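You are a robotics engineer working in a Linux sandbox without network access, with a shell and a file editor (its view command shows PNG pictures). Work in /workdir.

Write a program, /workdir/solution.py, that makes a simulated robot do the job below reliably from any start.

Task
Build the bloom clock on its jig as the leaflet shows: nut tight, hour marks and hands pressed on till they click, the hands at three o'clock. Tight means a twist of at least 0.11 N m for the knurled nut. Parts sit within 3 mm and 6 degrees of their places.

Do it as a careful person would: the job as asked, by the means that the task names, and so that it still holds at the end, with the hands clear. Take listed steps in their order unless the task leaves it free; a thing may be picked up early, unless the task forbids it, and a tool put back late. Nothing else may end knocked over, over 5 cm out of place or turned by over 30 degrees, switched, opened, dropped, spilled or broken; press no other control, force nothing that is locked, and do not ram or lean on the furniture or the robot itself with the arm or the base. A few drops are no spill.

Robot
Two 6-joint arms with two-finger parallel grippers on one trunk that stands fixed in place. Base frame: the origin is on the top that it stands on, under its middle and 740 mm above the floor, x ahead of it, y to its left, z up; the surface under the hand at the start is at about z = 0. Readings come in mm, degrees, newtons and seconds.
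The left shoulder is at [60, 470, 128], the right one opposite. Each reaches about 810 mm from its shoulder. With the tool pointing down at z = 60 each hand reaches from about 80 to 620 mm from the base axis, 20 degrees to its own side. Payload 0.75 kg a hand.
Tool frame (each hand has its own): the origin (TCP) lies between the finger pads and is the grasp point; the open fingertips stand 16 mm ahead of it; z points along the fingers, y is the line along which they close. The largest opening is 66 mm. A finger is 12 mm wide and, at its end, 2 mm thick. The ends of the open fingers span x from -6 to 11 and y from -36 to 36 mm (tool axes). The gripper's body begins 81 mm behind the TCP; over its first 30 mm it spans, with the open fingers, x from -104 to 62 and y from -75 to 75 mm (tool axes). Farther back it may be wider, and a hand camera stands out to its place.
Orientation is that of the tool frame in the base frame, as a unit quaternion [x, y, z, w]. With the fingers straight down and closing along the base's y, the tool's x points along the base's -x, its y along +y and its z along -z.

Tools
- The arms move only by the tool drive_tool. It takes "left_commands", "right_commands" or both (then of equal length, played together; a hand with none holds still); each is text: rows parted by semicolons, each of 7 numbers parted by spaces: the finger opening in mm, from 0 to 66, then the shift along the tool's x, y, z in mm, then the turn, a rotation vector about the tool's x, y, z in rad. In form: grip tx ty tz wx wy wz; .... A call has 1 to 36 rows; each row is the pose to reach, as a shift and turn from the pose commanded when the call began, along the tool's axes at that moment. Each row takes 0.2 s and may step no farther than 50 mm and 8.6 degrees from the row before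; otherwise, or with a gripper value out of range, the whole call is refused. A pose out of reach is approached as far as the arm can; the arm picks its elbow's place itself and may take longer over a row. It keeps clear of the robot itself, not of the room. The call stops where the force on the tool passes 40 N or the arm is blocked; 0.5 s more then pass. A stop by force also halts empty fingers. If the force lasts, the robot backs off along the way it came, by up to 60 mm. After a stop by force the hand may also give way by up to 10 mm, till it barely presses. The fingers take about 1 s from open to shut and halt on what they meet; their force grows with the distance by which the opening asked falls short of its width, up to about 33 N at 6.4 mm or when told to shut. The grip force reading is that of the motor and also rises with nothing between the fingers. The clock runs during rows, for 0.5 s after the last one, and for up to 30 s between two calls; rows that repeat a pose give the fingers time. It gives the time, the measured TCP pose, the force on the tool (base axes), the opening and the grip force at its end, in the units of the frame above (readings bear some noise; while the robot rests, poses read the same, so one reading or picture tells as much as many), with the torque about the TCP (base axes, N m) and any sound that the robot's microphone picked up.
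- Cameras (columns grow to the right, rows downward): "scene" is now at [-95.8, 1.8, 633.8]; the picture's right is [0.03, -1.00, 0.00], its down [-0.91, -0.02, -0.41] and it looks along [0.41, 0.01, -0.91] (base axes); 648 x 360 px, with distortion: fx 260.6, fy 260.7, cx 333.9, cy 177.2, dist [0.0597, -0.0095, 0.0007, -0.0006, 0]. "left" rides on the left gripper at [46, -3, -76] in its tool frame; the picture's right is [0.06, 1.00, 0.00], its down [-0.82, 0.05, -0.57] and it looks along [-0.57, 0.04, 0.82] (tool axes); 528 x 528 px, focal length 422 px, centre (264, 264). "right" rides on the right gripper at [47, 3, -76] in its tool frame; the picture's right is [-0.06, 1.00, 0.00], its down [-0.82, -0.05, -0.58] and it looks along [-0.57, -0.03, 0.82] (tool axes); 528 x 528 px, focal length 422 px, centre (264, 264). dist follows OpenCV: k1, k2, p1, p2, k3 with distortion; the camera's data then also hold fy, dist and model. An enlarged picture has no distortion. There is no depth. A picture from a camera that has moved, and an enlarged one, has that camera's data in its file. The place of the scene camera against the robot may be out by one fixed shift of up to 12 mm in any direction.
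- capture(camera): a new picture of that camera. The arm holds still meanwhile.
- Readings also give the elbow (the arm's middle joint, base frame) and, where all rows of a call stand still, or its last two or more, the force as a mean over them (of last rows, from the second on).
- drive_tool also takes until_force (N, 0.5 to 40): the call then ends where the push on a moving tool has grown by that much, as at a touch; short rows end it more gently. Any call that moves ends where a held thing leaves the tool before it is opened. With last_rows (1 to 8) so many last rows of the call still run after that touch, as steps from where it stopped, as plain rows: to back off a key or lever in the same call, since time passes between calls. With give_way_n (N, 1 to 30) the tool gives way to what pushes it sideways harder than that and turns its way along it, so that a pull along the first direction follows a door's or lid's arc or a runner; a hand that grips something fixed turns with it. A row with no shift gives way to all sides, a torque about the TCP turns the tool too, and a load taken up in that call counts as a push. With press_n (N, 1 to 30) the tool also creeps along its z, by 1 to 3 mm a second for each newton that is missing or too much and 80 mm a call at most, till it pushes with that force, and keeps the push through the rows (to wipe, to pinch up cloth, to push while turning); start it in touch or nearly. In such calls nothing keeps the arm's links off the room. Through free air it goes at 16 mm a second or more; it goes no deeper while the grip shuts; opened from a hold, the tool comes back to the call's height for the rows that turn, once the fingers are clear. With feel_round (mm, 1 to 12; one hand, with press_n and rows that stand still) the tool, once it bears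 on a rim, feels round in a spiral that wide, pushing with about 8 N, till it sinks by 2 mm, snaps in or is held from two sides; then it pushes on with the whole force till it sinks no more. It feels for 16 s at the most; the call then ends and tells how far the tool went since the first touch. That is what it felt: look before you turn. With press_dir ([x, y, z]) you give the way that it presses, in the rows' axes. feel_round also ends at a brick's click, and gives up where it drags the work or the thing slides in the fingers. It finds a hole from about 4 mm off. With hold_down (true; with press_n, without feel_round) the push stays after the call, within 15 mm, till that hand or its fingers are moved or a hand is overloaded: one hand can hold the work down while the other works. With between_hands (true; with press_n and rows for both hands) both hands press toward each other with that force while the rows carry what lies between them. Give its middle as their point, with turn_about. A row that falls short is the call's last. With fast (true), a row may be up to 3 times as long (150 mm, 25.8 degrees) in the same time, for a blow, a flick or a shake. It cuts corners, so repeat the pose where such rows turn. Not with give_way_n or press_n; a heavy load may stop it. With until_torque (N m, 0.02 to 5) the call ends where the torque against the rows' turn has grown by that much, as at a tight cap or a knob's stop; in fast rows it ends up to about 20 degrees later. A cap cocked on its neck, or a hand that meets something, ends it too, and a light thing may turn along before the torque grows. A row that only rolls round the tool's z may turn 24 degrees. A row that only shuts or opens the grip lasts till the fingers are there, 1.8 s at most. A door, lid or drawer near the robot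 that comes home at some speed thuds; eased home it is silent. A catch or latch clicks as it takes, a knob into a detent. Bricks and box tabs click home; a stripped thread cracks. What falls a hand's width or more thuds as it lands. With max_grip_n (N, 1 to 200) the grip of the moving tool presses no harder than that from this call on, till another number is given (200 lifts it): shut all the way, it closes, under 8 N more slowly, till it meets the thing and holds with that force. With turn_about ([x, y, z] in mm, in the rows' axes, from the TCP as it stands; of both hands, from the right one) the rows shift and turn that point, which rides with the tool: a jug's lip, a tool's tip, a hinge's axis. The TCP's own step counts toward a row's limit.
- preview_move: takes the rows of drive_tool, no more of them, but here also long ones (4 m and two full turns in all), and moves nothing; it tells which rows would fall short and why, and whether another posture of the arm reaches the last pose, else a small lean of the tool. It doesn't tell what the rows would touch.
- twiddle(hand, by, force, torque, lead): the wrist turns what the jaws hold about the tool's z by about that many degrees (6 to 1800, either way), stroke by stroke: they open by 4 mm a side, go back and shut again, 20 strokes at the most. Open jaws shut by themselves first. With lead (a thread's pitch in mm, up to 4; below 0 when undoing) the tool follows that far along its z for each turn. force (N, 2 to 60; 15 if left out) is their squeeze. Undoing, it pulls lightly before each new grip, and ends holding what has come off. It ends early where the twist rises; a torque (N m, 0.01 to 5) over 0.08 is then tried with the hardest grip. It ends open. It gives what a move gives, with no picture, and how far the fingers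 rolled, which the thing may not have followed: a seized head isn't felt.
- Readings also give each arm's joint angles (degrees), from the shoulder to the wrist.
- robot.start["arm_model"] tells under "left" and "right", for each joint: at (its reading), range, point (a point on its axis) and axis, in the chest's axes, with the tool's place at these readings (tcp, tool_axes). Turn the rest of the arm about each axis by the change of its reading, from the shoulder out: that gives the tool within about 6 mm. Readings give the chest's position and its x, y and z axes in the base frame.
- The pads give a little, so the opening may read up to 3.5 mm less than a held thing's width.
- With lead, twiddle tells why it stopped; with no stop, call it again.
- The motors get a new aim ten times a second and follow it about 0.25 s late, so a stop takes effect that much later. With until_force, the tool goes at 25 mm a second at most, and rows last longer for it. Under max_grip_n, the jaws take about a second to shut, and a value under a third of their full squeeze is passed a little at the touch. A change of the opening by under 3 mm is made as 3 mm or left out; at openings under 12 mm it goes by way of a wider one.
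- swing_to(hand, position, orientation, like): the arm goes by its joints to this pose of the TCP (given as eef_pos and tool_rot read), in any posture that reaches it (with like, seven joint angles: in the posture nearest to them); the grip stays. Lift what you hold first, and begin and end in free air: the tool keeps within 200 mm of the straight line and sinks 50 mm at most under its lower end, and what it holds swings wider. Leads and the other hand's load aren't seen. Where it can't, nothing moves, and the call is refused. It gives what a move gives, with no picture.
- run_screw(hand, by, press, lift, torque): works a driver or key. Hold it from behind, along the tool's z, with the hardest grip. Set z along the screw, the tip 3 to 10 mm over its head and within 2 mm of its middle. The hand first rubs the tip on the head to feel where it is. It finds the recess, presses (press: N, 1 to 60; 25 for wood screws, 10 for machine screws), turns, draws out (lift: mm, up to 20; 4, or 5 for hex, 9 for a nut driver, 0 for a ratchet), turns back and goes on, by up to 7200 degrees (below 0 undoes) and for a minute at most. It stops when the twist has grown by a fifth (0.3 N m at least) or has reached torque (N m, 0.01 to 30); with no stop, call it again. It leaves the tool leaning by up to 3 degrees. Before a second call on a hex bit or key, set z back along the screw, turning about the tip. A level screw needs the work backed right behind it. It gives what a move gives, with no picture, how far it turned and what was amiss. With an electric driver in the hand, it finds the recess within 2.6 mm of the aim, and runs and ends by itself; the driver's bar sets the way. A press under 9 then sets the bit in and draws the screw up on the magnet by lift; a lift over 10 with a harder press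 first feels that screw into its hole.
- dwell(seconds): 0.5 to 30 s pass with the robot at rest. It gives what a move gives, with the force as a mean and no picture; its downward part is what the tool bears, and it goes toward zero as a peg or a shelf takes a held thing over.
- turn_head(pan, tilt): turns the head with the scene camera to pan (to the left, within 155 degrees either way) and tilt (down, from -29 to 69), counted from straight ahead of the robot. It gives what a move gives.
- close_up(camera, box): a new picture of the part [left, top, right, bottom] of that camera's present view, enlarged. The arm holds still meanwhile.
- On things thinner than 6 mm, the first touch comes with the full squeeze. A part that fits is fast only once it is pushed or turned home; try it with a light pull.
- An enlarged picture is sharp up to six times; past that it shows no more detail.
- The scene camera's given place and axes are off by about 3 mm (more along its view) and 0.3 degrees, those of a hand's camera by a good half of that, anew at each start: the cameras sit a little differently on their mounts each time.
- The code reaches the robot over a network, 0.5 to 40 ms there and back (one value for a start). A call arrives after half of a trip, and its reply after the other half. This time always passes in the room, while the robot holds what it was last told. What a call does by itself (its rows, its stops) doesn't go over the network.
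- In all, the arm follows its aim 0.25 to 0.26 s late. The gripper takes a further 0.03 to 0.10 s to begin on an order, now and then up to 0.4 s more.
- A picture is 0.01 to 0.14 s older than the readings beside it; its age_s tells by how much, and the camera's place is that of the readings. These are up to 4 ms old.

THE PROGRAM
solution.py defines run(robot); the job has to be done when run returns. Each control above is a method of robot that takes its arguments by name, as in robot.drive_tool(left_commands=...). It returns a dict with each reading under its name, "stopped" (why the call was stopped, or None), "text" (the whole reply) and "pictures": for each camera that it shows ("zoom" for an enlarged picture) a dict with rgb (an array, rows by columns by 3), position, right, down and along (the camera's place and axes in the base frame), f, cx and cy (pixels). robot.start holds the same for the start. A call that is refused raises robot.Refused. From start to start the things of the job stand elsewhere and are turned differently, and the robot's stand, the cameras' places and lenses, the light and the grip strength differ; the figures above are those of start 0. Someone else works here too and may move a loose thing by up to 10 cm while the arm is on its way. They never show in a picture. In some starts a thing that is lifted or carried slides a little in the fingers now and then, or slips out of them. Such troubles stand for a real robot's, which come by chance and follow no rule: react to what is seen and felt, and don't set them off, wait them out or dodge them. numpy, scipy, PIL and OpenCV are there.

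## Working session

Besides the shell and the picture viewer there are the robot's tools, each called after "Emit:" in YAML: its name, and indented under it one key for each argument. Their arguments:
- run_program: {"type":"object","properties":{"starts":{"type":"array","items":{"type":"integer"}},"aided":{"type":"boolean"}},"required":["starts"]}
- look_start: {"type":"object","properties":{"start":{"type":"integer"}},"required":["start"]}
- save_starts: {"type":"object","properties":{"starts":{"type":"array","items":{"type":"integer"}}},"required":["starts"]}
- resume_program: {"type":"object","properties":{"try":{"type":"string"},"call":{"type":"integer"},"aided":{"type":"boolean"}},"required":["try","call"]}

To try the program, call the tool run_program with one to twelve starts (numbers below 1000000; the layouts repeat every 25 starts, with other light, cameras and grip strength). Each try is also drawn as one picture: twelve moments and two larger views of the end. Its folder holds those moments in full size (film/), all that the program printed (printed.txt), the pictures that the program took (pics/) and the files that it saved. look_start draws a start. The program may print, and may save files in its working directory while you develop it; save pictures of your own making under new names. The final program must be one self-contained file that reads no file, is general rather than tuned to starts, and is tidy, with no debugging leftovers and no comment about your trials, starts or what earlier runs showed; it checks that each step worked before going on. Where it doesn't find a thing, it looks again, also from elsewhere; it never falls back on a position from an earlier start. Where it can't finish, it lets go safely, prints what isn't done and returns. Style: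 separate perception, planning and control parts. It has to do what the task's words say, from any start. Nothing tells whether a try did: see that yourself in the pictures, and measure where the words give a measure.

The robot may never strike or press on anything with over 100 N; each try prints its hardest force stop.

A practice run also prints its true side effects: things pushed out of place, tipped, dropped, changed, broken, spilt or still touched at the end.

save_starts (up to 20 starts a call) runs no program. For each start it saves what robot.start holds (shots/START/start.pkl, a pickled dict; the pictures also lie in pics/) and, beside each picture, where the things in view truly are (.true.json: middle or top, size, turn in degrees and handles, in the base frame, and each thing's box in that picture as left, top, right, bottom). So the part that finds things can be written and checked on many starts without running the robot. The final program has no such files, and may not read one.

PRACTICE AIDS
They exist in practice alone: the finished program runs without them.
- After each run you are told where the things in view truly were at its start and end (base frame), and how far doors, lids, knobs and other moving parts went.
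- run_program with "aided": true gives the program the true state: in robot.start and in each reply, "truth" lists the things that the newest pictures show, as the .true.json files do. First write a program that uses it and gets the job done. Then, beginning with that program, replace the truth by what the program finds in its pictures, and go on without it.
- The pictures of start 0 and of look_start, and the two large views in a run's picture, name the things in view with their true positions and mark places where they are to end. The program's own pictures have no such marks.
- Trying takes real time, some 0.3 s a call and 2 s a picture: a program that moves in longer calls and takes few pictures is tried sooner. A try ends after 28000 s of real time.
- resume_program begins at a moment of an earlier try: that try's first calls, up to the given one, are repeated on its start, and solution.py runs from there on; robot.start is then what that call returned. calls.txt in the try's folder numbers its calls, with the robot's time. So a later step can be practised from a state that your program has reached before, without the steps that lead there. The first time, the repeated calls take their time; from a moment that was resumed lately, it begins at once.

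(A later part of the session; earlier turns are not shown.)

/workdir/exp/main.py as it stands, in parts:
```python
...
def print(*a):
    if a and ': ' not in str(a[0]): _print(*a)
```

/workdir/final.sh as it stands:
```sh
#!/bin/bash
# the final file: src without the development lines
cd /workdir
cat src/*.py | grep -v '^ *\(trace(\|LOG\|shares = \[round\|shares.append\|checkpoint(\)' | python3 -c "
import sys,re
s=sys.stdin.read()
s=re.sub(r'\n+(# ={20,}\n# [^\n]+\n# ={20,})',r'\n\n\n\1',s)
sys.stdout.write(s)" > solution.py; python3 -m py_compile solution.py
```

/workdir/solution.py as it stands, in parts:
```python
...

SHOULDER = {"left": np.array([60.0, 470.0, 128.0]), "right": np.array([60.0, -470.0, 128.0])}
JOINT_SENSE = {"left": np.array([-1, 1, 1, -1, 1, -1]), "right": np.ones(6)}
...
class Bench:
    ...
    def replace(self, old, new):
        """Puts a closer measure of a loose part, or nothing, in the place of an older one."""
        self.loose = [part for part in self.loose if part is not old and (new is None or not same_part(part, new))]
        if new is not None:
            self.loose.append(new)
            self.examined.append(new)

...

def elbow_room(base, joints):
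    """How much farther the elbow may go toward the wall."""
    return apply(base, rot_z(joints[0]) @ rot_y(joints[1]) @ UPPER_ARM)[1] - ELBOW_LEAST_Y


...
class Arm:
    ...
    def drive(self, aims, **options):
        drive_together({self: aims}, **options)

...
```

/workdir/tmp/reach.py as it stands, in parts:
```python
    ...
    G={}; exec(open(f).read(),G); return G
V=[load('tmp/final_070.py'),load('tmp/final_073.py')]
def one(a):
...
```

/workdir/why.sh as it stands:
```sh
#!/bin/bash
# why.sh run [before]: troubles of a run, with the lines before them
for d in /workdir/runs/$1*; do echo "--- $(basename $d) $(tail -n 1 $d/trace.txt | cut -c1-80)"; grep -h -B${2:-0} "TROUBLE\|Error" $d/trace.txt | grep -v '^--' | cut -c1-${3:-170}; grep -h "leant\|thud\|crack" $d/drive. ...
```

Emit:
run_program:
  starts: [146,171,173,164,163,176]

```text
start 146: the program ran to its end; ended at 1236 s after 997 calls; force stops 0; side effects: none; picture: runs/073_start146/film.png
truly, at the start (base frame, mm): clock movement middle [120.0, -124.0, 25.0], turned 122.0 degrees; rubber washer middle [353.0, -357.0, 23.0], turned -90.0 degrees; painted clock face middle [292.0, 134.0, 48.0], turned -90.0 degrees; knurled nut middle [122.0, -241.0, 5.0], turned 144.0 degrees; large hour mark middle [417.0, -198.0, 8.0], turned -1.0 degrees; small hour mark middle [317.0, -211.0, 14.0], turned -90.0 degrees; small hour mark middle [277.0, -280.0, 7.0], turned 43.0 degrees; large hour mark middle [261.0, -216.0, 7.0], turned 20.0 degrees; small hour mark middle [238.0, -369.0, 7.0], turned -99.0 degrees; small hour mark middle [317.0, -319.0, 14.0], turned -90.0 degrees; large hour mark middle [417.0, -144.0, 7.0], turned 117.0 degrees; small hour mark middle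 [324.0, -161.0, 7.0], turned -128.0 degrees; small hour mark middle [353.0, -247.0, 14.0], turned -90.0 degrees; large hour mark middle [389.0, -319.0, 14.0], turned -90.0 degrees; small hour mark middle [318.0, -283.0, 14.0], turned -137.0 degrees; small hour mark middle [461.0, -190.0, 7.0], turned 100.0 degrees
truly, at the end (base frame, mm): painted clock face middle [309.0, -60.0, 62.0], turned -88.0 degrees; knurled nut middle [309.0, -59.0, 69.0], turned 122.0 degrees; large hour mark middle [307.0, 14.0, 67.0], turned 75.0 degrees; small hour mark middle [273.0, -125.0, 67.0], turned -73.0 degrees; small hour mark middle [270.0, 3.0, 67.0], turned 136.0 degrees; large hour mark middle [311.0, -134.0, 67.0], turned 22.0 degrees; small hour mark middle [374.0, -95.0, 67.0], turned -82.0 degrees; small hour mark middle [244.0, -25.0, 67.0], turned -57.0 degrees; large hour mark middle [383.0, -58.0, 67.0], turned 175.0 degrees; small hour mark middle [372.0, -21.0, 67.0], turned 109.0 degrees; small hour mark middle [246.0, -99.0, 67.0], turned -59.0 degrees; large hour mark middle [235.0, -62.0, 67.0], turned -61.0 degrees; small hour mark middle [347.0, -123.0, 67.0], turned -120.0 degrees; small hour mark middle [344.0, 5.0, 67.0], turned 161.0 degrees; hour hand middle [309.0, -79.0, 79.0], turned -89.0 degrees; minute hand middle [338.0, -59.0, 87.0], turned -89.0 degrees
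done

start 171: the program ran to its end; ended at 1273 s after 1027 calls; force stops 0; side effects: none; picture: runs/073_start171/film.png
truly, at the start (base frame, mm): clock movement middle [120.0, -124.0, 25.0], turned 122.0 degrees; rubber washer middle [353.0, -357.0, 23.0], turned -90.0 degrees; painted clock face middle [292.0, 134.0, 48.0], turned -90.0 degrees; knurled nut middle [122.0, -241.0, 5.0], turned 144.0 degrees; large hour mark middle [417.0, -198.0, 8.0], turned -1.0 degrees; small hour mark middle [317.0, -211.0, 14.0], turned -90.0 degrees; small hour mark middle [277.0, -280.0, 7.0], turned 43.0 degrees; large hour mark middle [261.0, -216.0, 7.0], turned 20.0 degrees; small hour mark middle [238.0, -369.0, 7.0], turned -99.0 degrees; small hour mark middle [317.0, -319.0, 14.0], turned -90.0 degrees; large hour mark middle [417.0, -144.0, 7.0], turned 117.0 degrees; small hour mark middle [324.0, -161.0, 7.0], turned -128.0 degrees; small hour mark middle [353.0, -247.0, 14.0], turned -90.0 degrees; large hour mark middle [389.0, -319.0, 14.0], turned -90.0 degrees; small hour mark middle [318.0, -283.0, 14.0], turned -137.0 degrees; small hour mark middle [461.0, -190.0, 7.0], turned 100.0 degrees
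truly, at the end (base frame, mm): painted clock face middle [309.0, -61.0, 62.0], turned -90.0 degrees; knurled nut middle [309.0, -60.0, 69.0], turned 116.0 degrees; large hour mark middle [383.0, -61.0, 67.0], turned 28.0 degrees; small hour mark middle [346.0, -125.0, 67.0], turned -90.0 degrees; small hour mark middle [272.0, 3.0, 67.0], turned 118.0 degrees; large hour mark middle [309.0, 13.0, 67.0], turned 79.0 degrees; small hour mark middle [373.0, -24.0, 67.0], turned -85.0 degrees; small hour mark middle [245.0, -23.0, 67.0], turned -45.0 degrees; large hour mark middle [235.0, -60.0, 67.0], turned 178.0 degrees; small hour mark middle [346.0, 3.0, 67.0], turned -61.0 degrees; small hour mark middle [245.0, -97.0, 67.0], turned -60.0 degrees; large hour mark middle [309.0, -135.0, 67.0], turned -59.0 degrees; small hour mark middle [373.0, -98.0, 67.0], turned -122.0 degrees; small hour mark middle [272.0, -125.0, 67.0], turned 131.0 degrees; hour hand middle [308.0, -80.0, 79.0], turned -90.0 degrees; minute hand middle [338.0, -60.0, 87.0], turned -89.0 degrees
done

start 173: the program ran to its end; ended at 1208 s after 1010 calls; force stops 0; side effects: none; picture: runs/073_start173/film.png
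truly, at the start (base frame, mm): clock movement middle [162.0, -142.0, 25.0], turned 5.0 degrees; rubber washer middle [408.0, -421.0, 23.0], turned -95.0 degrees; painted clock face middle [307.0, 114.0, 48.0], turned -99.0 degrees; knurled nut middle [279.0, -262.0, 5.0], turned 157.0 degrees; large hour mark middle [444.0, -215.0, 7.0], turned 172.0 degrees; small hour mark middle [283.0, -214.0, 7.0], turned -117.0 degrees; large hour mark middle [453.0, -314.0, 14.0], turned -95.0 degrees; small hour mark middle [247.0, -335.0, 7.0], turned 100.0 degrees; small hour mark middle [154.0, -302.0, 7.0], turned 71.0 degrees; large hour mark middle [450.0, -350.0, 14.0], turned -95.0 degrees; small hour mark middle [230.0, -125.0, 7.0], turned 33.0 degrees; small hour mark middle [237.0, -245.0, 7.0], turned -93.0 degrees; large hour mark middle [447.0, -386.0, 14.0], turned -95.0 degrees; small hour mark middle [222.0, -206.0, 7.0], turned 17.0 degrees; small hour mark middle [411.0, -383.0, 14.0], turned -95.0 degrees; hour hand middle [138.0, -360.0, 4.0], turned -25.0 degrees
truly, at the end (base frame, mm): painted clock face middle [357.0, -111.0, 62.0], turned -90.0 degrees; knurled nut middle [357.0, -111.0, 69.0], turned 144.0 degrees; large hour mark middle [358.0, -37.0, 67.0], turned -99.0 degrees; small hour mark middle [422.0, -74.0, 67.0], turned -152.0 degrees; small hour mark middle [293.0, -147.0, 67.0], turned -104.0 degrees; large hour mark middle [357.0, -185.0, 67.0], turned -80.0 degrees; small hour mark middle [321.0, -47.0, 67.0], turned 131.0 degrees; small hour mark middle [394.0, -175.0, 67.0], turned 56.0 degrees; large hour mark middle [283.0, -110.0, 67.0], turned -65.0 degrees; small hour mark middle [395.0, -47.0, 67.0], turned 64.0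 degrees; small hour mark middle [320.0, -175.0, 67.0], turned -96.0 degrees; large hour mark middle [431.0, -111.0, 67.0], turned -35.0 degrees; small hour mark middle [421.0, -148.0, 67.0], turned 2.0 degrees; small hour mark middle [294.0, -73.0, 67.0], turned -47.0 degrees; hour hand middle [357.0, -131.0, 79.0], turned -91.0 degrees; minute hand middle [387.0, -111.0, 87.0], turned -90.0 degrees
done

start 164: the program ran to its end; ended at 1164 s after 982 calls; force stops 0; side effects: none; picture: runs/073_start164/film.png
truly, at the start (base frame, mm): clock movement middle [159.0, -157.0, 25.0], turned -178.0 degrees; rubber washer middle [403.0, -357.0, 23.0], turned -90.0 degrees; painted clock face middle [314.0, 135.0, 48.0], turned -55.0 degrees; knurled nut middle [150.0, -249.0, 5.0], turned -77.0 degrees; large hour mark middle [478.0, -224.0, 7.0], turned -157.0 degrees; small hour mark middle [238.0, -217.0, 7.0], turned -54.0 degrees; small hour mark middle [274.0, -244.0, 7.0], turned -149.0 degrees; large hour mark middle [439.0, -247.0, 14.0], turned -90.0 degrees; small hour mark middle [256.0, -351.0, 7.0], turned -82.0 degrees; small hour mark middle [356.0, -428.0, 7.0], turned -11.0 degrees; large hour mark middle [439.0, -283.0, 14.0], turned -90.0 degrees; small hour mark middle [403.0, -211.0, 14.0], turned -90.0 degrees; small hour mark middle [403.0, -247.0, 14.0], turned -90.0 degrees; large hour mark middle [524.0, -244.0, 7.0], turned -88.0 degrees; small hour mark middle [305.0, -169.0, 7.0], turned -70.0 degrees; small hour mark middle [493.0, -281.0, 7.0], turned 66.0 degrees
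truly, at the end (base frame, mm): painted clock face middle [358.0, -61.0, 62.0], turned -90.0 degrees; knurled nut middle [357.0, -61.0, 69.0], turned -98.0 degrees; large hour mark middle [432.0, -60.0, 67.0], turned -112.0 degrees; small hour mark middle [422.0, -97.0, 67.0], turned -128.0 degrees; small hour mark middle [321.0, 3.0, 67.0], turned -73.0 degrees; large hour mark middle [284.0, -61.0, 67.0], turned -74.0 degrees; small hour mark middle [422.0, -23.0, 67.0], turned -127.0 degrees; small hour mark middle [294.0, -24.0, 67.0], turned 31.0 degrees; large hour mark middle [358.0, -135.0, 67.0], turned -74.0 degrees; small hour mark middle [294.0, -98.0, 67.0], turned -60.0 degrees; small hour mark middle [395.0, -124.0, 67.0], turned -74.0 degrees; large hour mark middle [357.0, 13.0, 67.0], turned -27.0 degrees; small hour mark middle [395.0, 4.0, 67.0], turned -115.0 degrees; small hour mark middle [321.0, -125.0, 67.0], turned 96.0 degrees; hour hand middle [358.0, -81.0, 79.0], turned -90.0 degrees; minute hand middle [387.0, -61.0, 87.0], turned -90.0 degrees
done

start 163: the program ran to its end; ended at 1199 s after 1024 calls; force stops 0; side effects: none; picture: runs/073_start163/film.png
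truly, at the start (base frame, mm): clock movement middle [135.0, -83.0, 25.0], turned -109.0 degrees; rubber washer middle [377.0, -395.0, 23.0], turned -101.0 degrees; painted clock face middle [371.0, 110.0, 48.0], turned -67.0 degrees; knurled nut middle [260.0, -186.0, 5.0], turned -86.0 degrees; large hour mark middle [398.0, -152.0, 8.0], turned -24.0 degrees; small hour mark middle [370.0, -245.0, 14.0], turned -101.0 degrees; small hour mark middle [363.0, -280.0, 14.0], turned -101.0 degrees; large hour mark middle [518.0, -133.0, 7.0], turned 21.0 degrees; small hour mark middle [356.0, -315.0, 14.0], turned -101.0 degrees; small hour mark middle [349.0, -351.0, 14.0], turned -101.0 degrees; large hour mark middle [532.0, -195.0, 7.0], turned -24.0 degrees; large hour mark middle [420.0, -365.0, 14.0], turned -101.0 degrees; small hour mark middle [384.0, -358.0, 14.0], turned -101.0 degrees; hour hand middle [219.0, -278.0, 4.0], turned 101.0 degrees; minute hand middle [216.0, -466.0, 4.0], turned 155.0 degrees; oak frame strip middle [362.0, 463.0, 11.0], turned -179.0 degrees
truly, at the end (base frame, mm): painted clock face middle [358.0, -61.0, 62.0], turned -91.0 degrees; knurled nut middle [357.0, -61.0, 69.0], turned -94.0 degrees; large hour mark middle [359.0, 13.0, 67.0], turned 93.0 degrees; small hour mark middle [294.0, -23.0, 67.0], turned -44.0 degrees; small hour mark middle [421.0, -100.0, 67.0], turned -130.0 degrees; large hour mark middle [432.0, -63.0, 67.0], turned 35.0 degrees; small hour mark middle [393.0, -126.0, 67.0], turned -86.0 degrees; small hour mark middle [319.0, -124.0, 67.0], turned -71.0 degrees; large hour mark middle [356.0, -135.0, 67.0], turned -10.0 degrees; small hour mark middle [396.0, 2.0, 67.0], turned -111.0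 degrees; small hour mark middle [322.0, 4.0, 67.0], turned -74.0 degrees; large hour mark middle [284.0, -59.0, 67.0], turned -63.0 degrees; small hour mark middle [423.0, -26.0, 67.0], turned 165.0 degrees; small hour mark middle [293.0, -97.0, 67.0], turned -61.0 degrees; hour hand middle [357.0, -81.0, 79.0], turned -91.0 degrees; minute hand middle [387.0, -61.0, 87.0], turned -91.0 degrees
done

start 176: the program ran to its end; ended at 1418 s after 1137 calls; force stops 0; side effects: none; picture: runs/073_start176/film.png
truly, at the start (base frame, mm): clock movement middle [36.0, -197.0, 25.0], turned -160.0 degrees; rubber washer middle [353.0, -357.0, 23.0], turned -90.0 degrees; painted clock face middle [205.0, 142.0, 48.0], turned -56.0 degrees; knurled nut middle [173.0, -243.0, 5.0], turned 27.0 degrees; large hour mark middle [447.0, -119.0, 7.0], turned -62.0 degrees; small hour mark middle [262.0, -184.0, 7.0], turned -146.0 degrees; small hour mark middle [317.0, -247.0, 14.0], turned -90.0 degrees; large hour mark middle [445.0, -179.0, 7.0], turned -120.0 degrees; small hour mark middle [317.0, -283.0, 14.0], turned -90.0 degrees; small hour mark middle [317.0, -319.0, 14.0], turned -90.0 degrees; large hour mark middle [460.0, -295.0, 7.0], turned 121.0 degrees; small hour mark middle [465.0, -82.0, 7.0], turned -26.0 degrees; small hour mark middle [455.0, -256.0, 7.0], turned 30.0 degrees; large hour mark middle [562.0, -337.0, 7.0], turned -180.0 degrees; small hour mark middle [353.0, -283.0, 14.0], turned -90.0 degrees; small hour mark middle [463.0, -350.0, 7.0], turned 152.0 degrees
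truly, at the end (base frame, mm): painted clock face middle [308.0, -61.0, 62.0], turned -89.0 degrees; knurled nut middle [308.0, -60.0, 69.0], turned 22.0 degrees; large hour mark middle [382.0, -59.0, 67.0], turned -61.0 degrees; small hour mark middle [269.0, 2.0, 67.0], turned 166.0 degrees; small hour mark middle [245.0, -99.0, 67.0], turned -74.0 degrees; large hour mark middle [310.0, -135.0, 67.0], turned -103.0 degrees; small hour mark middle [373.0, -96.0, 67.0], turned -74.0 degrees; small hour mark middle [346.0, -124.0, 67.0], turned -74.0 degrees; large hour mark middle [234.0, -63.0, 67.0], turned 152.0 degrees; small hour mark middle [343.0, 4.0, 67.0], turned -138.0 degrees; small hour mark middle [371.0, -22.0, 67.0], turned 59.0 degrees; large hour mark middle [306.0, 13.0, 67.0], turned 59.0 degrees; small hour mark middle [272.0, -126.0, 67.0], turned -58.0 degrees; small hour mark middle [243.0, -25.0, 67.0], turned -162.0 degrees; hour hand middle [308.0, -80.0, 79.0], turned -90.0 degrees; minute hand middle [337.0, -60.0, 87.0], turned -90.0 degrees
done
```

```bash
cd /workdir; ./why.sh 073 0; grep -c leant runs/073*/drive.txt; python3 - <<'EOF'
import glob,re,numpy as np
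G={}; exec(open('tmp/final_073.py').read(),G); base=G['pose'](G['SHOULDER']['right'])
for f in sorted(glob.glob('runs/073*/drive.txt')):
    qs=[np.array(m.group(1).split(),float) for m in re.finditer(r' r n=\d+ \[.*?\] q=\[(.*?)\]',open(f).read())]
    t=open(f.replace('drive','trace')).read(); tw=re.findall(r'twist q=.*tq=\[(.*?)\]',t)
    print(f,'least elbow y %.1f'%(min(G['elbow_room'](base,q) for q in qs)-502),'last twist',tw[-1].split()[-1])
EOF
./final.sh; cmp solution.py tmp/final_073.py && echo same
```

```text
--- 073_start146 == checkpoint looking the clock over call 997 t=1235.7
--- 073_start163 == checkpoint looking the clock over call 1024 t=1199.2
--- 073_start164 == checkpoint looking the clock over call 982 t=1164.2
--- 073_start171 == checkpoint looking the clock over call 1027 t=1273.4
 90 t=617 TROUBLE why=the large mark is no longer where it was
--- 073_start173 == checkpoint looking the clock over call 1010 t=1208.0
--- 073_start176 == checkpoint looking the clock over call 1137 t=1417.5
 75 t=598 TROUBLE why=the large mark is no longer where it was
runs/073_start146/drive.txt:0
runs/073_start163/drive.txt:0
runs/073_start164/drive.txt:0
runs/073_start171/drive.txt:0
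runs/073_start173/drive.txt:0
runs/073_start176/drive.txt:0
runs/073_start146/drive.txt least elbow y -504.8 last twist 0.26
runs/073_start163/drive.txt least elbow y -501.4 last twist 0.25
runs/073_start164/drive.txt least elbow y -501.4 last twist 0.24
runs/073_start171/drive.txt least elbow y -504.8 last twist 0.28
runs/073_start173/drive.txt least elbow y -506.9 last twist 0.25
runs/073_start176/drive.txt least elbow y -502.8 last twist 0.23
same
```

Emit:
run_program:
  starts: [154,155,156,158,159,160,161,162,165,167,169,182]

```text
start 154: the program ran to its end; ended at 3894 s after 2451 calls; force stops 0; side effects: none; picture: runs/074_start154/film.png
truly, at the start (base frame, mm): clock movement middle [434.0, -3.0, 25.0], turned -58.0 degrees; rubber washer middle [392.0, -377.0, 23.0], turned -99.0 degrees; painted clock face middle [362.0, 171.0, 48.0], turned -94.0 degrees; knurled nut middle [188.0, -179.0, 5.0], turned -18.0 degrees; large hour mark middle [417.0, -175.0, 7.0], turned -107.0 degrees; small hour mark middle [233.0, -129.0, 7.0], turned -157.0 degrees; large hour mark middle [444.0, -274.0, 14.0], turned -99.0 degrees; small hour mark middle [273.0, -236.0, 7.0], turned 1.0 degrees; large hour mark middle [438.0, -309.0, 14.0], turned -99.0 degrees; small hour mark middle [186.0, -116.0, 7.0], turned 118.0 degrees; small hour mark middle [408.0, -268.0, 14.0], turned -99.0 degrees; large hour mark middle [433.0, -345.0, 14.0], turned -99.0 degrees; small hour mark middle [301.0, -294.0, 7.0], turned -27.0 degrees; small hour mark middle [185.0, -218.0, 7.0], turned 64.0 degrees; hour hand middle [131.0, -345.0, 4.0], turned 112.0 degrees; minute hand middle [293.0, -439.0, 4.0], turned -162.0 degrees
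truly, at the end (base frame, mm): clock movement middle [308.0, -60.0, 65.0], turned -143.0 degrees; painted clock face middle [308.0, -60.0, 62.0], turned -102.0 degrees; knurled nut middle [308.0, -60.0, 69.0], turned -54.0 degrees; large hour mark middle [417.0, -175.0, 7.0], turned -107.0 degrees; small hour mark middle [233.0, -129.0, 7.0], turned -157.0 degrees; small hour mark middle [313.0, -171.0, 6.0], turned 9.0 degrees; large hour mark middle [444.0, -274.0, 14.0], turned -99.0 degrees; small hour mark middle [362.0, -334.0, 14.0], turned -99.0 degrees; large hour mark middle [438.0, -309.0, 14.0], turned -99.0 degrees; small hour mark middle [186.0, -116.0, 7.0], turned 118.0 degrees; small hour mark middle [408.0, -268.0, 14.0], turned -99.0 degrees; large hour mark middle [433.0, -345.0, 14.0], turned -99.0 degrees; small hour mark middle [301.0, -294.0, 7.0], turned -27.0 degrees; small hour mark middle [185.0, -218.0, 7.0], turned 64.0 degrees; hour hand middle [131.0, -345.0, 4.0], turned 112.0 degrees; minute hand middle [293.0, -439.0, 4.0], turned -162.0 degrees
tightening the nut: the face can't be fixed square
tightening the nut: the face can't be fixed square
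tightening the nut: the face can't be fixed square
tightening the nut: the face can't be fixed square
tightening the nut: the face can't be fixed square
tightening the nut: the face can't be fixed square
tightening the nut: the face can't be fixed square
tightening the nut: the face can't be fixed square
Not done: tightening the nut, measuring the face, large mark 1, large mark 2, large mark 3, large mark 4, small mark 1, small mark 2, small mark 3, small mark 4, small mark 5, small mark 6, small mark 7, small mark 8, hour hand, minute hand, looking the clock over

start 155: the program ran to its end; ended at 1126 s after 994 calls; force stops 0; side effects: none; picture: runs/074_start155/film.png
truly, at the start (base frame, mm): clock movement middle [207.0, -222.0, 25.0], turned 57.0 degrees; rubber washer middle [353.0, -357.0, 23.0], turned -90.0 degrees; painted clock face middle [336.0, 132.0, 48.0], turned -79.0 degrees; knurled nut middle [216.0, -328.0, 5.0], turned -103.0 degrees; large hour mark middle [390.0, -183.0, 8.0], turned 37.0 degrees; small hour mark middle [240.0, -150.0, 7.0], turned 120.0 degrees; large hour mark middle [389.0, -247.0, 14.0], turned -90.0 degrees; small hour mark middle [167.0, -307.0, 7.0], turned 114.0 degrees; large hour mark middle [440.0, -235.0, 7.0], turned -5.0 degrees; small hour mark middle [162.0, -136.0, 7.0], turned 15.0 degrees; large hour mark middle [437.0, -327.0, 7.0], turned -46.0 degrees; hour hand middle [18.0, -290.0, 4.0], turned -149.0 degrees; minute hand middle [293.0, -467.0, 4.0], turned 100.0 degrees; oak frame strip middle [312.0, 463.0, 11.0], turned -179.0 degrees; oak frame strip middle [308.0, 515.0, 11.0], turned 0.0 degrees; oak frame strip middle [308.0, 411.0, 11.0], turned -1.0 degrees
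truly, at the end (base frame, mm): painted clock face middle [309.0, -61.0, 62.0], turned -88.0 degrees; knurled nut middle [308.0, -60.0, 69.0], turned -104.0 degrees; large hour mark middle [306.0, 13.0, 67.0], turned -27.0 degrees; small hour mark middle [374.0, -95.0, 67.0], turned -89.0 degrees; small hour mark middle [371.0, -21.0, 67.0], turned 122.0 degrees; large hour mark middle [311.0, -135.0, 67.0], turned -74.0 degrees; small hour mark middle [243.0, -26.0, 67.0], turned 41.0 degrees; small hour mark middle [348.0, -123.0, 67.0], turned -74.0 degrees; large hour mark middle [382.0, -58.0, 67.0], turned 11.0 degrees; small hour mark middle [343.0, 5.0, 67.0], turned 103.0 degrees; small hour mark middle [269.0, 2.0, 67.0], turned 61.0 degrees; large hour mark middle [235.0, -63.0, 67.0], turned 1.0 degrees; small hour mark middle [246.0, -100.0, 67.0], turned -59.0 degrees; small hour mark middle [274.0, -126.0, 67.0], turned -59.0 degrees; hour hand middle [308.0, -80.0, 79.0], turned -89.0 degrees; minute hand middle [337.0, -60.0, 87.0], turned -89.0 degrees
The clock is built.

start 156: the program ran to its end; ended at 1221 s after 1073 calls; force stops 0; side effects: none; picture: runs/074_start156/film.png
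truly, at the start (base frame, mm): clock movement middle [183.0, -356.0, 25.0], turned -70.0 degrees; rubber washer middle [403.0, -407.0, 23.0], turned -90.0 degrees; painted clock face middle [403.0, 158.0, 48.0], turned -77.0 degrees; knurled nut middle [240.0, -239.0, 5.0], turned -91.0 degrees; large hour mark middle [503.0, -145.0, 7.0], turned 57.0 degrees; large hour mark middle [439.0, -297.0, 14.0], turned -90.0 degrees; small hour mark middle [335.0, -316.0, 6.0], turned 91.0 degrees; small hour mark middle [367.0, -369.0, 14.0], turned -90.0 degrees; large hour mark middle [512.0, -289.0, 7.0], turned -76.0 degrees; small hour mark middle [437.0, -260.0, 14.0], turned -164.0 degrees; large hour mark middle [544.0, -376.0, 7.0], turned 50.0 degrees; small hour mark middle [403.0, -333.0, 14.0], turned -90.0 degrees; small hour mark middle [403.0, -369.0, 14.0], turned -90.0 degrees; hour hand middle [291.0, -336.0, 4.0], turned -170.0 degrees; minute hand middle [232.0, -464.0, 4.0], turned -68.0 degrees; oak frame strip middle [358.0, 465.0, 11.0], turned 0.0 degrees
truly, at the end (base frame, mm): painted clock face middle [358.0, -110.0, 62.0], turned -91.0 degrees; knurled nut middle [358.0, -111.0, 69.0], turned -116.0 degrees; large hour mark middle [359.0, -36.0, 67.0], turned 100.0 degrees; small hour mark middle [396.0, -46.0, 67.0], turned -131.0 degrees; small hour mark middle [294.0, -146.0, 67.0], turned -67.0 degrees; large hour mark middle [284.0, -109.0, 67.0], turned -61.0 degrees; small hour mark middle [321.0, -174.0, 67.0], turned -27.0 degrees; small hour mark middle [295.0, -72.0, 67.0], turned -45.0 degrees; large hour mark middle [432.0, -111.0, 67.0], turned -62.0 degrees; small hour mark middle [322.0, -45.0, 67.0], turned -135.0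 degrees; small hour mark middle [423.0, -74.0, 67.0], turned 6.0 degrees; large hour mark middle [358.0, -184.0, 67.0], turned 79.0 degrees; small hour mark middle [395.0, -174.0, 67.0], turned -77.0 degrees; small hour mark middle [422.0, -148.0, 67.0], turned -62.0 degrees; hour hand middle [358.0, -131.0, 79.0], turned -91.0 degrees; minute hand middle [388.0, -111.0, 87.0], turned -91.0 degrees
minute hand: the minute hand is no longer where it was
The clock is built.

start 158: the program ran to its end; ended at 1098 s after 952 calls; force stops 0; side effects: none; picture: runs/074_start158/film.png
truly, at the start (base frame, mm): clock movement middle [143.0, -185.0, 25.0], turned -144.0 degrees; rubber washer middle [353.0, -357.0, 23.0], turned -90.0 degrees; painted clock face middle [267.0, 205.0, 48.0], turned -125.0 degrees; knurled nut middle [152.0, -262.0, 5.0], turned 68.0 degrees; large hour mark middle [377.0, -161.0, 7.0], turned 170.0 degrees; small hour mark middle [130.0, -91.0, 7.0], turned 121.0 degrees; small hour mark middle [215.0, -178.0, 7.0], turned -140.0 degrees; large hour mark middle [389.0, -247.0, 14.0], turned -90.0 degrees; small hour mark middle [284.0, -307.0, 6.0], turned 89.0 degrees; small hour mark middle [258.0, -231.0, 7.0], turned -6.0 degrees; large hour mark middle [389.0, -283.0, 14.0], turned -90.0 degrees; small hour mark middle [200.0, -119.0, 7.0], turned 111.0 degrees; small hour mark middle [353.0, -247.0, 14.0], turned -90.0 degrees; large hour mark middle [389.0, -319.0, 14.0], turned -90.0 degrees; small hour mark middle [240.0, -270.0, 7.0], turned -121.0 degrees; small hour mark middle [353.0, -319.0, 14.0], turned -90.0 degrees
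truly, at the end (base frame, mm): painted clock face middle [308.0, -60.0, 62.0], turned -92.0 degrees; knurled nut middle [308.0, -60.0, 69.0], turned 70.0 degrees; large hour mark middle [310.0, 14.0, 67.0], turned 122.0 degrees; small hour mark middle [373.0, -25.0, 67.0], turned 134.0 degrees; small hour mark middle [243.0, -95.0, 67.0], turned -141.0 degrees; large hour mark middle [382.0, -62.0, 67.0], turned -91.0 degrees; small hour mark middle [347.0, 3.0, 67.0], turned -174.0 degrees; small hour mark middle [343.0, -125.0, 67.0], turned 6.0 degrees; large hour mark middle [234.0, -58.0, 67.0], turned -61.0 degrees; small hour mark middle [273.0, 5.0, 67.0], turned 154.0 degrees; small hour mark middle [269.0, -123.0, 67.0], turned -63.0 degrees; large hour mark middle [306.0, -134.0, 67.0], turned -77.0 degrees; small hour mark middle [371.0, -99.0, 67.0], turned -123.0 degrees; small hour mark middle [245.0, -21.0, 67.0], turned -48.0 degrees; hour hand middle [308.0, -80.0, 79.0], turned -91.0 degrees; minute hand middle [338.0, -60.0, 87.0], turned -91.0 degrees
The clock is built.

start 159: the program ran to its end; ended at 1253 s after 1043 calls; force stops 0; side effects: none; picture: runs/074_start159/film.png
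truly, at the start (base frame, mm): clock movement middle [134.0, -60.0, 25.0], turned 35.0 degrees; rubber washer middle [353.0, -357.0, 23.0], turned -90.0 degrees; painted clock face middle [315.0, 171.0, 48.0], turned -77.0 degrees; knurled nut middle [135.0, -235.0, 5.0], turned -95.0 degrees; large hour mark middle [258.0, -182.0, 7.0], turned -128.0 degrees; small hour mark middle [152.0, -139.0, 7.0], turned 19.0 degrees; small hour mark middle [359.0, -154.0, 7.0], turned -152.0 degrees; large hour mark middle [515.0, -250.0, 7.0], turned 154.0 degrees; small hour mark middle [317.0, -283.0, 14.0], turned -90.0 degrees; small hour mark middle [317.0, -319.0, 14.0], turned -90.0 degrees; large hour mark middle [465.0, -245.0, 7.0], turned -47.0 degrees; small hour mark middle [353.0, -211.0, 14.0], turned -90.0 degrees; small hour mark middle [432.0, -193.0, 7.0], turned 95.0 degrees; large hour mark middle [448.0, -317.0, 7.0], turned -161.0 degrees; small hour mark middle [353.0, -283.0, 14.0], turned -90.0 degrees; small hour mark middle [353.0, -319.0, 14.0], turned -90.0 degrees
truly, at the end (base frame, mm): painted clock face middle [308.0, -60.0, 62.0], turned -89.0 degrees; knurled nut middle [308.0, -60.0, 69.0], turned -112.0 degrees; large hour mark middle [307.0, 14.0, 67.0], turned -173.0 degrees; small hour mark middle [270.0, 4.0, 67.0], turned 66.0 degrees; small hour mark middle [372.0, -22.0, 67.0], turned 76.0 degrees; large hour mark middle [382.0, -59.0, 67.0], turned 109.0 degrees; small hour mark middle [346.0, -124.0, 67.0], turned -76.0 degrees; small hour mark middle [244.0, -24.0, 67.0], turned -60.0 degrees; large hour mark middle [309.0, -134.0, 67.0], turned -2.0 degrees; small hour mark middle [372.0, -96.0, 67.0], turned -88.0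 degrees; small hour mark middle [344.0, 5.0, 67.0], turned 156.0 degrees; large hour mark middle [234.0, -61.0, 67.0], turned -113.0 degrees; small hour mark middle [244.0, -98.0, 67.0], turned -61.0 degrees; small hour mark middle [272.0, -124.0, 67.0], turned -60.0 degrees; hour hand middle [308.0, -80.0, 79.0], turned -89.0 degrees; minute hand middle [338.0, -60.0, 87.0], turned -90.0 degrees
nut: the nut is no longer where it was
The clock is built.

start 160: the program ran to its end; ended at 1350 s after 1094 calls; force stops 0; side effects: none; picture: runs/074_start160/film.png
truly, at the start (base frame, mm): clock movement middle [177.0, -248.0, 25.0], turned -34.0 degrees; rubber washer middle [403.0, -407.0, 23.0], turned -90.0 degrees; painted clock face middle [298.0, 102.0, 48.0], turned -93.0 degrees; knurled nut middle [264.0, -261.0, 5.0], turned -115.0 degrees; large hour mark middle [514.0, -82.0, 7.0], turned -7.0 degrees; small hour mark middle [312.0, -261.0, 7.0], turned 135.0 degrees; small hour mark middle [367.0, -297.0, 14.0], turned -90.0 degrees; large hour mark middle [524.0, -205.0, 7.0], turned -98.0 degrees; small hour mark middle [367.0, -333.0, 14.0], turned -90.0 degrees; small hour mark middle [367.0, -369.0, 14.0], turned -90.0 degrees; large hour mark middle [529.0, -284.0, 7.0], turned -140.0 degrees; small hour mark middle [485.0, -258.0, 7.0], turned -11.0 degrees; small hour mark middle [520.0, -162.0, 7.0], turned 117.0 degrees; large hour mark middle [439.0, -369.0, 14.0], turned -90.0 degrees; small hour mark middle [403.0, -333.0, 14.0], turned -90.0 degrees; small hour mark middle [300.0, -215.0, 7.0], turned 19.0 degrees
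truly, at the end (base frame, mm): painted clock face middle [358.0, -111.0, 62.0], turned -90.0 degrees; knurled nut middle [358.0, -111.0, 69.0], turned -117.0 degrees; large hour mark middle [359.0, -37.0, 67.0], turned 7.0 degrees; small hour mark middle [422.0, -149.0, 67.0], turned 135.0 degrees; small hour mark middle [294.0, -148.0, 67.0], turned -61.0 degrees; large hour mark middle [284.0, -111.0, 67.0], turned -68.0 degrees; small hour mark middle [395.0, -176.0, 67.0], turned -76.0 degrees; small hour mark middle [321.0, -175.0, 67.0], turned -58.0 degrees; large hour mark middle [432.0, -112.0, 67.0], turned -107.0 degrees; small hour mark middle [396.0, -47.0, 67.0], turned -114.0 degrees; small hour mark middle [423.0, -75.0, 67.0], turned 131.0 degrees; large hour mark middle [358.0, -185.0, 67.0], turned -61.0 degrees; small hour mark middle [294.0, -74.0, 67.0], turned -45.0 degrees; small hour mark middle [322.0, -47.0, 67.0], turned 21.0 degrees; hour hand middle [358.0, -131.0, 79.0], turned -90.0 degrees; minute hand middle [388.0, -111.0, 87.0], turned -90.0 degrees
The clock is built.

start 161: the program ran to its end; ended at 1097 s after 928 calls; force stops 0; side effects: none; picture: runs/074_start161/film.png
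truly, at the start (base frame, mm): clock movement middle [124.0, -144.0, 25.0], turned -80.0 degrees; rubber washer middle [403.0, -407.0, 23.0], turned -90.0 degrees; painted clock face middle [347.0, 73.0, 48.0], turned -56.0 degrees; knurled nut middle [276.0, -393.0, 5.0], turned -155.0 degrees; large hour mark middle [439.0, -261.0, 14.0], turned -90.0 degrees; small hour mark middle [367.0, -261.0, 14.0], turned -90.0 degrees; small hour mark middle [367.0, -297.0, 14.0], turned -90.0 degrees; large hour mark middle [439.0, -297.0, 14.0], turned -90.0 degrees; small hour mark middle [367.0, -333.0, 14.0], turned -90.0 degrees; small hour mark middle [209.0, -306.0, 7.0], turned -175.0 degrees; large hour mark middle [484.0, -354.0, 7.0], turned 129.0 degrees; small hour mark middle [485.0, -212.0, 7.0], turned 135.0 degrees; small hour mark middle [403.0, -297.0, 14.0], turned -90.0 degrees; large hour mark middle [342.0, -520.0, 7.0], turned -109.0 degrees; small hour mark middle [227.0, -351.0, 7.0], turned 136.0 degrees; small hour mark middle [312.0, -349.0, 7.0], turned 35.0 degrees
truly, at the end (base frame, mm): painted clock face middle [358.0, -111.0, 62.0], turned -90.0 degrees; knurled nut middle [358.0, -111.0, 69.0], turned -131.0 degrees; large hour mark middle [432.0, -111.0, 67.0], turned -90.0 degrees; small hour mark middle [422.0, -74.0, 67.0], turned -45.0 degrees; small hour mark middle [321.0, -175.0, 67.0], turned -78.0 degrees; large hour mark middle [358.0, -37.0, 67.0], turned -60.0 degrees; small hour mark middle [422.0, -148.0, 67.0], turned -60.0 degrees; small hour mark middle [321.0, -47.0, 67.0], turned -161.0 degrees; large hour mark middle [358.0, -185.0, 67.0], turned 174.0 degrees; small hour mark middle [395.0, -47.0, 67.0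], turned 147.0 degrees; small hour mark middle [293.0, -74.0, 67.0], turned -60.0 degrees; large hour mark middle [284.0, -111.0, 67.0], turned -36.0 degrees; small hour mark middle [293.0, -148.0, 67.0], turned 166.0 degrees; small hour mark middle [395.0, -175.0, 67.0], turned 51.0 degrees; hour hand middle [358.0, -131.0, 79.0], turned -90.0 degrees; minute hand middle [387.0, -111.0, 87.0], turned -90.0 degrees
The clock is built.

start 162: the program ran to its end; ended at 1293 s after 1125 calls; force stops 0; side effects: none; picture: runs/074_start162/film.png
truly, at the start (base frame, mm): clock movement middle [103.0, -259.0, 25.0], turned 46.0 degrees; rubber washer middle [399.0, -366.0, 23.0], turned -91.0 degrees; painted clock face middle [342.0, 207.0, 48.0], turned -110.0 degrees; knurled nut middle [268.0, -253.0, 5.0], turned 82.0 degrees; large hour mark middle [454.0, -110.0, 7.0], turned 42.0 degrees; small hour mark middle [316.0, -203.0, 7.0], turned 13.0 degrees; small hour mark middle [365.0, -255.0, 14.0], turned -91.0 degrees; large hour mark middle [443.0, -166.0, 7.0], turned -73.0 degrees; small hour mark middle [364.0, -291.0, 14.0], turned -91.0 degrees; small hour mark middle [364.0, -327.0, 14.0], turned -91.0 degrees; large hour mark middle [506.0, -234.0, 7.0], turned 28.0 degrees; small hour mark middle [402.0, -220.0, 14.0], turned -91.0 degrees; small hour mark middle [401.0, -256.0, 14.0], turned -91.0 degrees; large hour mark middle [538.0, -317.0, 7.0], turned -58.0 degrees; small hour mark middle [485.0, -327.0, 7.0], turned -56.0 degrees; small hour mark middle [400.0, -328.0, 14.0], turned -91.0 degrees
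truly, at the end (base frame, mm): painted clock face middle [357.0, -60.0, 62.0], turned -90.0 degrees; knurled nut middle [358.0, -61.0, 69.0], turned 105.0 degrees; large hour mark middle [357.0, -134.0, 67.0], turned -60.0 degrees; small hour mark middle [421.0, -23.0, 67.0], turned -47.0 degrees; small hour mark middle [421.0, -97.0, 67.0], turned -123.0 degrees; large hour mark middle [431.0, -60.0, 67.0], turned -102.0 degrees; small hour mark middle [293.0, -23.0, 67.0], turned -17.0 degrees; small hour mark middle [320.0, -124.0, 67.0], turned -63.0 degrees; large hour mark middle [357.0, 14.0, 67.0], turned 89.0 degrees; small hour mark middle [394.0, 4.0, 67.0], turned -16.0 degrees; small hour mark middle [293.0, -97.0, 67.0], turned -61.0 degrees; large hour mark middle [283.0, -60.0, 67.0], turned -16.0 degrees; small hour mark middle [320.0, 4.0, 67.0], turned -13.0 degrees; small hour mark middle [394.0, -124.0, 67.0], turned -78.0 degrees; hour hand middle [357.0, -81.0, 79.0], turned -90.0 degrees; minute hand middle [387.0, -61.0, 87.0], turned -90.0 degrees
washer: an arm was stopped: stopped in row 7 (right hand): the held thing left the tool; the commanded pose is now the measured one
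washer: the washer does not go into its place
The clock is built.

start 165: the program ran to its end; ended at 1140 s after 954 calls; force stops 0; side effects: none; picture: runs/074_start165/film.png
truly, at the start (base frame, mm): clock movement middle [170.0, -348.0, 25.0], turned 155.0 degrees; rubber washer middle [353.0, -357.0, 23.0], turned -90.0 degrees; painted clock face middle [370.0, 182.0, 48.0], turned -119.0 degrees; knurled nut middle [223.0, -174.0, 5.0], turned -50.0 degrees; large hour mark middle [432.0, -138.0, 7.0], turned 24.0 degrees; small hour mark middle [353.0, -247.0, 14.0], turned -19.0 degrees; large hour mark middle [389.0, -247.0, 14.0], turned -90.0 degrees; large hour mark middle [389.0, -283.0, 14.0], turned -90.0 degrees; small hour mark middle [353.0, -211.0, 14.0], turned -90.0 degrees; small hour mark middle [458.0, -182.0, 7.0], turned 152.0 degrees; large hour mark middle [367.0, -422.0, 7.0], turned -111.0 degrees; small hour mark middle [439.0, -241.0, 7.0], turned -35.0 degrees; small hour mark middle [444.0, -296.0, 7.0], turned 121.0 degrees; hour hand middle [233.0, -288.0, 4.0], turned 96.0 degrees; minute hand middle [225.0, -467.0, 4.0], turned 144.0 degrees; oak frame strip middle [312.0, 463.0, 11.0], turned -179.0 degrees
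truly, at the end (base frame, mm): painted clock face middle [308.0, -61.0, 62.0], turned -90.0 degrees; knurled nut middle [308.0, -61.0, 69.0], turned -54.0 degrees; large hour mark middle [308.0, 13.0, 67.0], turned 9.0 degrees; small hour mark middle [345.0, 3.0, 67.0], turned -102.0 degrees; small hour mark middle [271.0, -125.0, 67.0], turned 11.0 degrees; large hour mark middle [309.0, -135.0, 67.0], turned -75.0 degrees; small hour mark middle [244.0, -98.0, 67.0], turned -61.0 degrees; small hour mark middle [345.0, -125.0, 67.0], turned -75.0 degrees; large hour mark middle [234.0, -61.0, 67.0], turned -60.0 degrees; small hour mark middle [372.0, -98.0, 67.0], turned -75.0 degrees; small hour mark middle [271.0, 3.0, 67.0], turned -178.0 degrees; large hour mark middle [382.0, -61.0, 67.0], turned -20.0 degrees; small hour mark middle [372.0, -24.0, 67.0], turned -5.0 degrees; small hour mark middle [244.0, -24.0, 67.0], turned 166.0 degrees; hour hand middle [308.0, -81.0, 79.0], turned -90.0 degrees; minute hand middle [337.0, -61.0, 87.0], turned -90.0 degrees
The clock is built.

start 167: the program ran to its end; ended at 1250 s after 1056 calls; force stops 0; side effects: none; picture: runs/074_start167/film.png
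truly, at the start (base frame, mm): clock movement middle [431.0, 17.0, 25.0], turned 81.0 degrees; rubber washer middle [353.0, -357.0, 23.0], turned -90.0 degrees; painted clock face middle [210.0, 151.0, 48.0], turned -62.0 degrees; knurled nut middle [207.0, -170.0, 5.0], turned 68.0 degrees; large hour mark middle [482.0, -80.0, 7.0], turned -9.0 degrees; small hour mark middle [182.0, -59.0, 7.0], turned -130.0 degrees; small hour mark middle [271.0, -239.0, 7.0], turned 78.0 degrees; large hour mark middle [389.0, -247.0, 14.0], turned -90.0 degrees; small hour mark middle [212.0, -295.0, 7.0], turned 171.0 degrees; large hour mark middle [472.0, -305.0, 7.0], turned -132.0 degrees; large hour mark middle [474.0, -379.0, 7.0], turned -180.0 degrees; small hour mark middle [353.0, -283.0, 14.0], turned -90.0 degrees; small hour mark middle [441.0, -342.0, 7.0], turned 151.0 degrees; hour hand middle [114.0, -302.0, 4.0], turned -86.0 degrees; minute hand middle [228.0, -416.0, 4.0], turned -41.0 degrees; oak frame strip middle [312.0, 463.0, 11.0], turned -179.0 degrees
truly, at the end (base frame, mm): painted clock face middle [308.0, -60.0, 62.0], turned -90.0 degrees; knurled nut middle [308.0, -61.0, 69.0], turned 58.0 degrees; large hour mark middle [309.0, 14.0, 67.0], turned 6.0 degrees; small hour mark middle [272.0, 4.0, 67.0], turned -101.0 degrees; small hour mark middle [346.0, 4.0, 67.0], turned -139.0 degrees; large hour mark middle [308.0, -134.0, 67.0], turned -61.0 degrees; small hour mark middle [345.0, -124.0, 67.0], turned 170.0 degrees; small hour mark middle [372.0, -97.0, 67.0], turned -76.0 degrees; large hour mark middle [234.0, -60.0, 67.0], turned -105.0 degrees; small hour mark middle [244.0, -23.0, 67.0], turned -22.0 degrees; small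 hour mark middle [373.0, -23.0, 67.0], turned -92.0 degrees; large hour mark middle [382.0, -60.0, 67.0], turned -135.0 degrees; small hour mark middle [271.0, -124.0, 67.0], turned -62.0 degrees; small hour mark middle [244.0, -97.0, 67.0], turned -167.0 degrees; hour hand middle [308.0, -81.0, 79.0], turned -90.0 degrees; minute hand middle [338.0, -61.0, 87.0], turned -91.0 degrees
The clock is built.

start 169: the program ran to its end; ended at 1130 s after 915 calls; force stops 0; side effects: none; picture: runs/074_start169/film.png
truly, at the start (base frame, mm): clock movement middle [148.0, -87.0, 25.0], turned -32.0 degrees; rubber washer middle [353.0, -357.0, 23.0], turned -90.0 degrees; painted clock face middle [224.0, 201.0, 48.0], turned -112.0 degrees; knurled nut middle [169.0, -217.0, 5.0], turned -167.0 degrees; large hour mark middle [389.0, -211.0, 14.0], turned -90.0 degrees; small hour mark middle [317.0, -211.0, 14.0], turned -90.0 degrees; large hour mark middle [389.0, -247.0, 14.0], turned -90.0 degrees; small hour mark middle [317.0, -283.0, 14.0], turned -90.0 degrees; small hour mark middle [222.0, -219.0, 7.0], turned 60.0 degrees; large hour mark middle [389.0, -283.0, 14.0], turned -90.0 degrees; small hour mark middle [425.0, -121.0, 7.0], turned -91.0 degrees; small hour mark middle [321.0, -162.0, 7.0], turned -162.0 degrees; large hour mark middle [441.0, -313.0, 7.0], turned -24.0 degrees; small hour mark middle [197.0, -306.0, 7.0], turned -89.0 degrees; small hour mark middle [260.0, -344.0, 6.0], turned -63.0 degrees; hour hand middle [297.0, -416.0, 4.0], turned -138.0 degrees
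truly, at the end (base frame, mm): painted clock face middle [308.0, -60.0, 62.0], turned -90.0 degrees; knurled nut middle [308.0, -60.0, 69.0], turned -179.0 degrees; large hour mark middle [308.0, 14.0, 67.0], turned -61.0 degrees; small hour mark middle [372.0, -97.0, 67.0], turned -90.0 degrees; small hour mark middle [372.0, -23.0, 67.0], turned -65.0 degrees; large hour mark middle [382.0, -60.0, 67.0], turned -91.0 degrees; small hour mark middle [271.0, -124.0, 67.0], turned -62.0 degrees; small hour mark middle [244.0, -97.0, 67.0], turned 59.0 degrees; large hour mark middle [308.0, -134.0, 67.0], turned -75.0 degrees; small hour mark middle [271.0, 4.0, 67.0], turned -16.0 degrees; small hour mark middle [345.0, 4.0, 67.0], turned 168.0 degrees; large hour mark middle [234.0, -60.0, 67.0], turned 21.0 degrees; small hour mark middle [244.0, -23.0, 67.0], turned -58.0 degrees; small hour mark middle [345.0, -125.0, 67.0], turned 71.0 degrees; hour hand middle [308.0, -80.0, 79.0], turned -90.0 degrees; minute hand middle [337.0, -60.0, 87.0], turned -90.0 degrees
The clock is built.

start 182: the program ran to its end; ended at 1327 s after 1102 calls; force stops 0; side effects: none; picture: runs/074_start182/film.png
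truly, at the start (base frame, mm): clock movement middle [488.0, -173.0, 25.0], turned -78.0 degrees; rubber washer middle [403.0, -407.0, 23.0], turned -90.0 degrees; painted clock face middle [346.0, 81.0, 48.0], turned -92.0 degrees; knurled nut middle [175.0, -279.0, 5.0], turned -37.0 degrees; large hour mark middle [506.0, -285.0, 7.0], turned -97.0 degrees; small hour mark middle [367.0, -261.0, 14.0], turned -90.0 degrees; small hour mark middle [295.0, -239.0, 7.0], turned 34.0 degrees; large hour mark middle [272.0, -196.0, 7.0], turned 148.0 degrees; small hour mark middle [318.0, -275.0, 7.0], turned -171.0 degrees; small hour mark middle [200.0, -427.0, 7.0], turned -81.0 degrees; large hour mark middle [468.0, -320.0, 8.0], turned 40.0 degrees; small hour mark middle [336.0, -213.0, 7.0], turned 109.0 degrees; small hour mark middle [403.0, -297.0, 14.0], turned -90.0 degrees; large hour mark middle [495.0, -359.0, 7.0], turned -16.0 degrees; small hour mark middle [251.0, -284.0, 7.0], turned 45.0 degrees; small hour mark middle [403.0, -369.0, 14.0], turned -90.0 degrees
truly, at the end (base frame, mm): painted clock face middle [358.0, -110.0, 62.0], turned -91.0 degrees; knurled nut middle [358.0, -110.0, 69.0], turned -56.0 degrees; large hour mark middle [357.0, -184.0, 67.0], turned -83.0 degrees; small hour mark middle [294.0, -73.0, 67.0], turned -60.0 degrees; small hour mark middle [322.0, -46.0, 67.0], turned 63.0 degrees; large hour mark middle [432.0, -111.0, 67.0], turned 163.0 degrees; small hour mark middle [422.0, -74.0, 67.0], turned 144.0 degrees; small hour mark middle [396.0, -47.0, 67.0], turned -5.0 degrees; large hour mark middle [359.0, -36.0, 67.0], turned 107.0 degrees; small hour mark middle [293.0, -147.0, 67.0], turned -87.0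 degrees; small hour mark middle [394.0, -175.0, 67.0], turned -76.0 degrees; large hour mark middle [284.0, -110.0, 67.0], turned 28.0 degrees; small hour mark middle [320.0, -174.0, 67.0], turned 44.0 degrees; small hour mark middle [422.0, -148.0, 67.0], turned -60.0 degrees; hour hand middle [358.0, -130.0, 79.0], turned -90.0 degrees; minute hand middle [387.0, -110.0, 87.0], turned -91.0 degrees
small mark 5: the small mark is no longer where it was
The clock is built.
```

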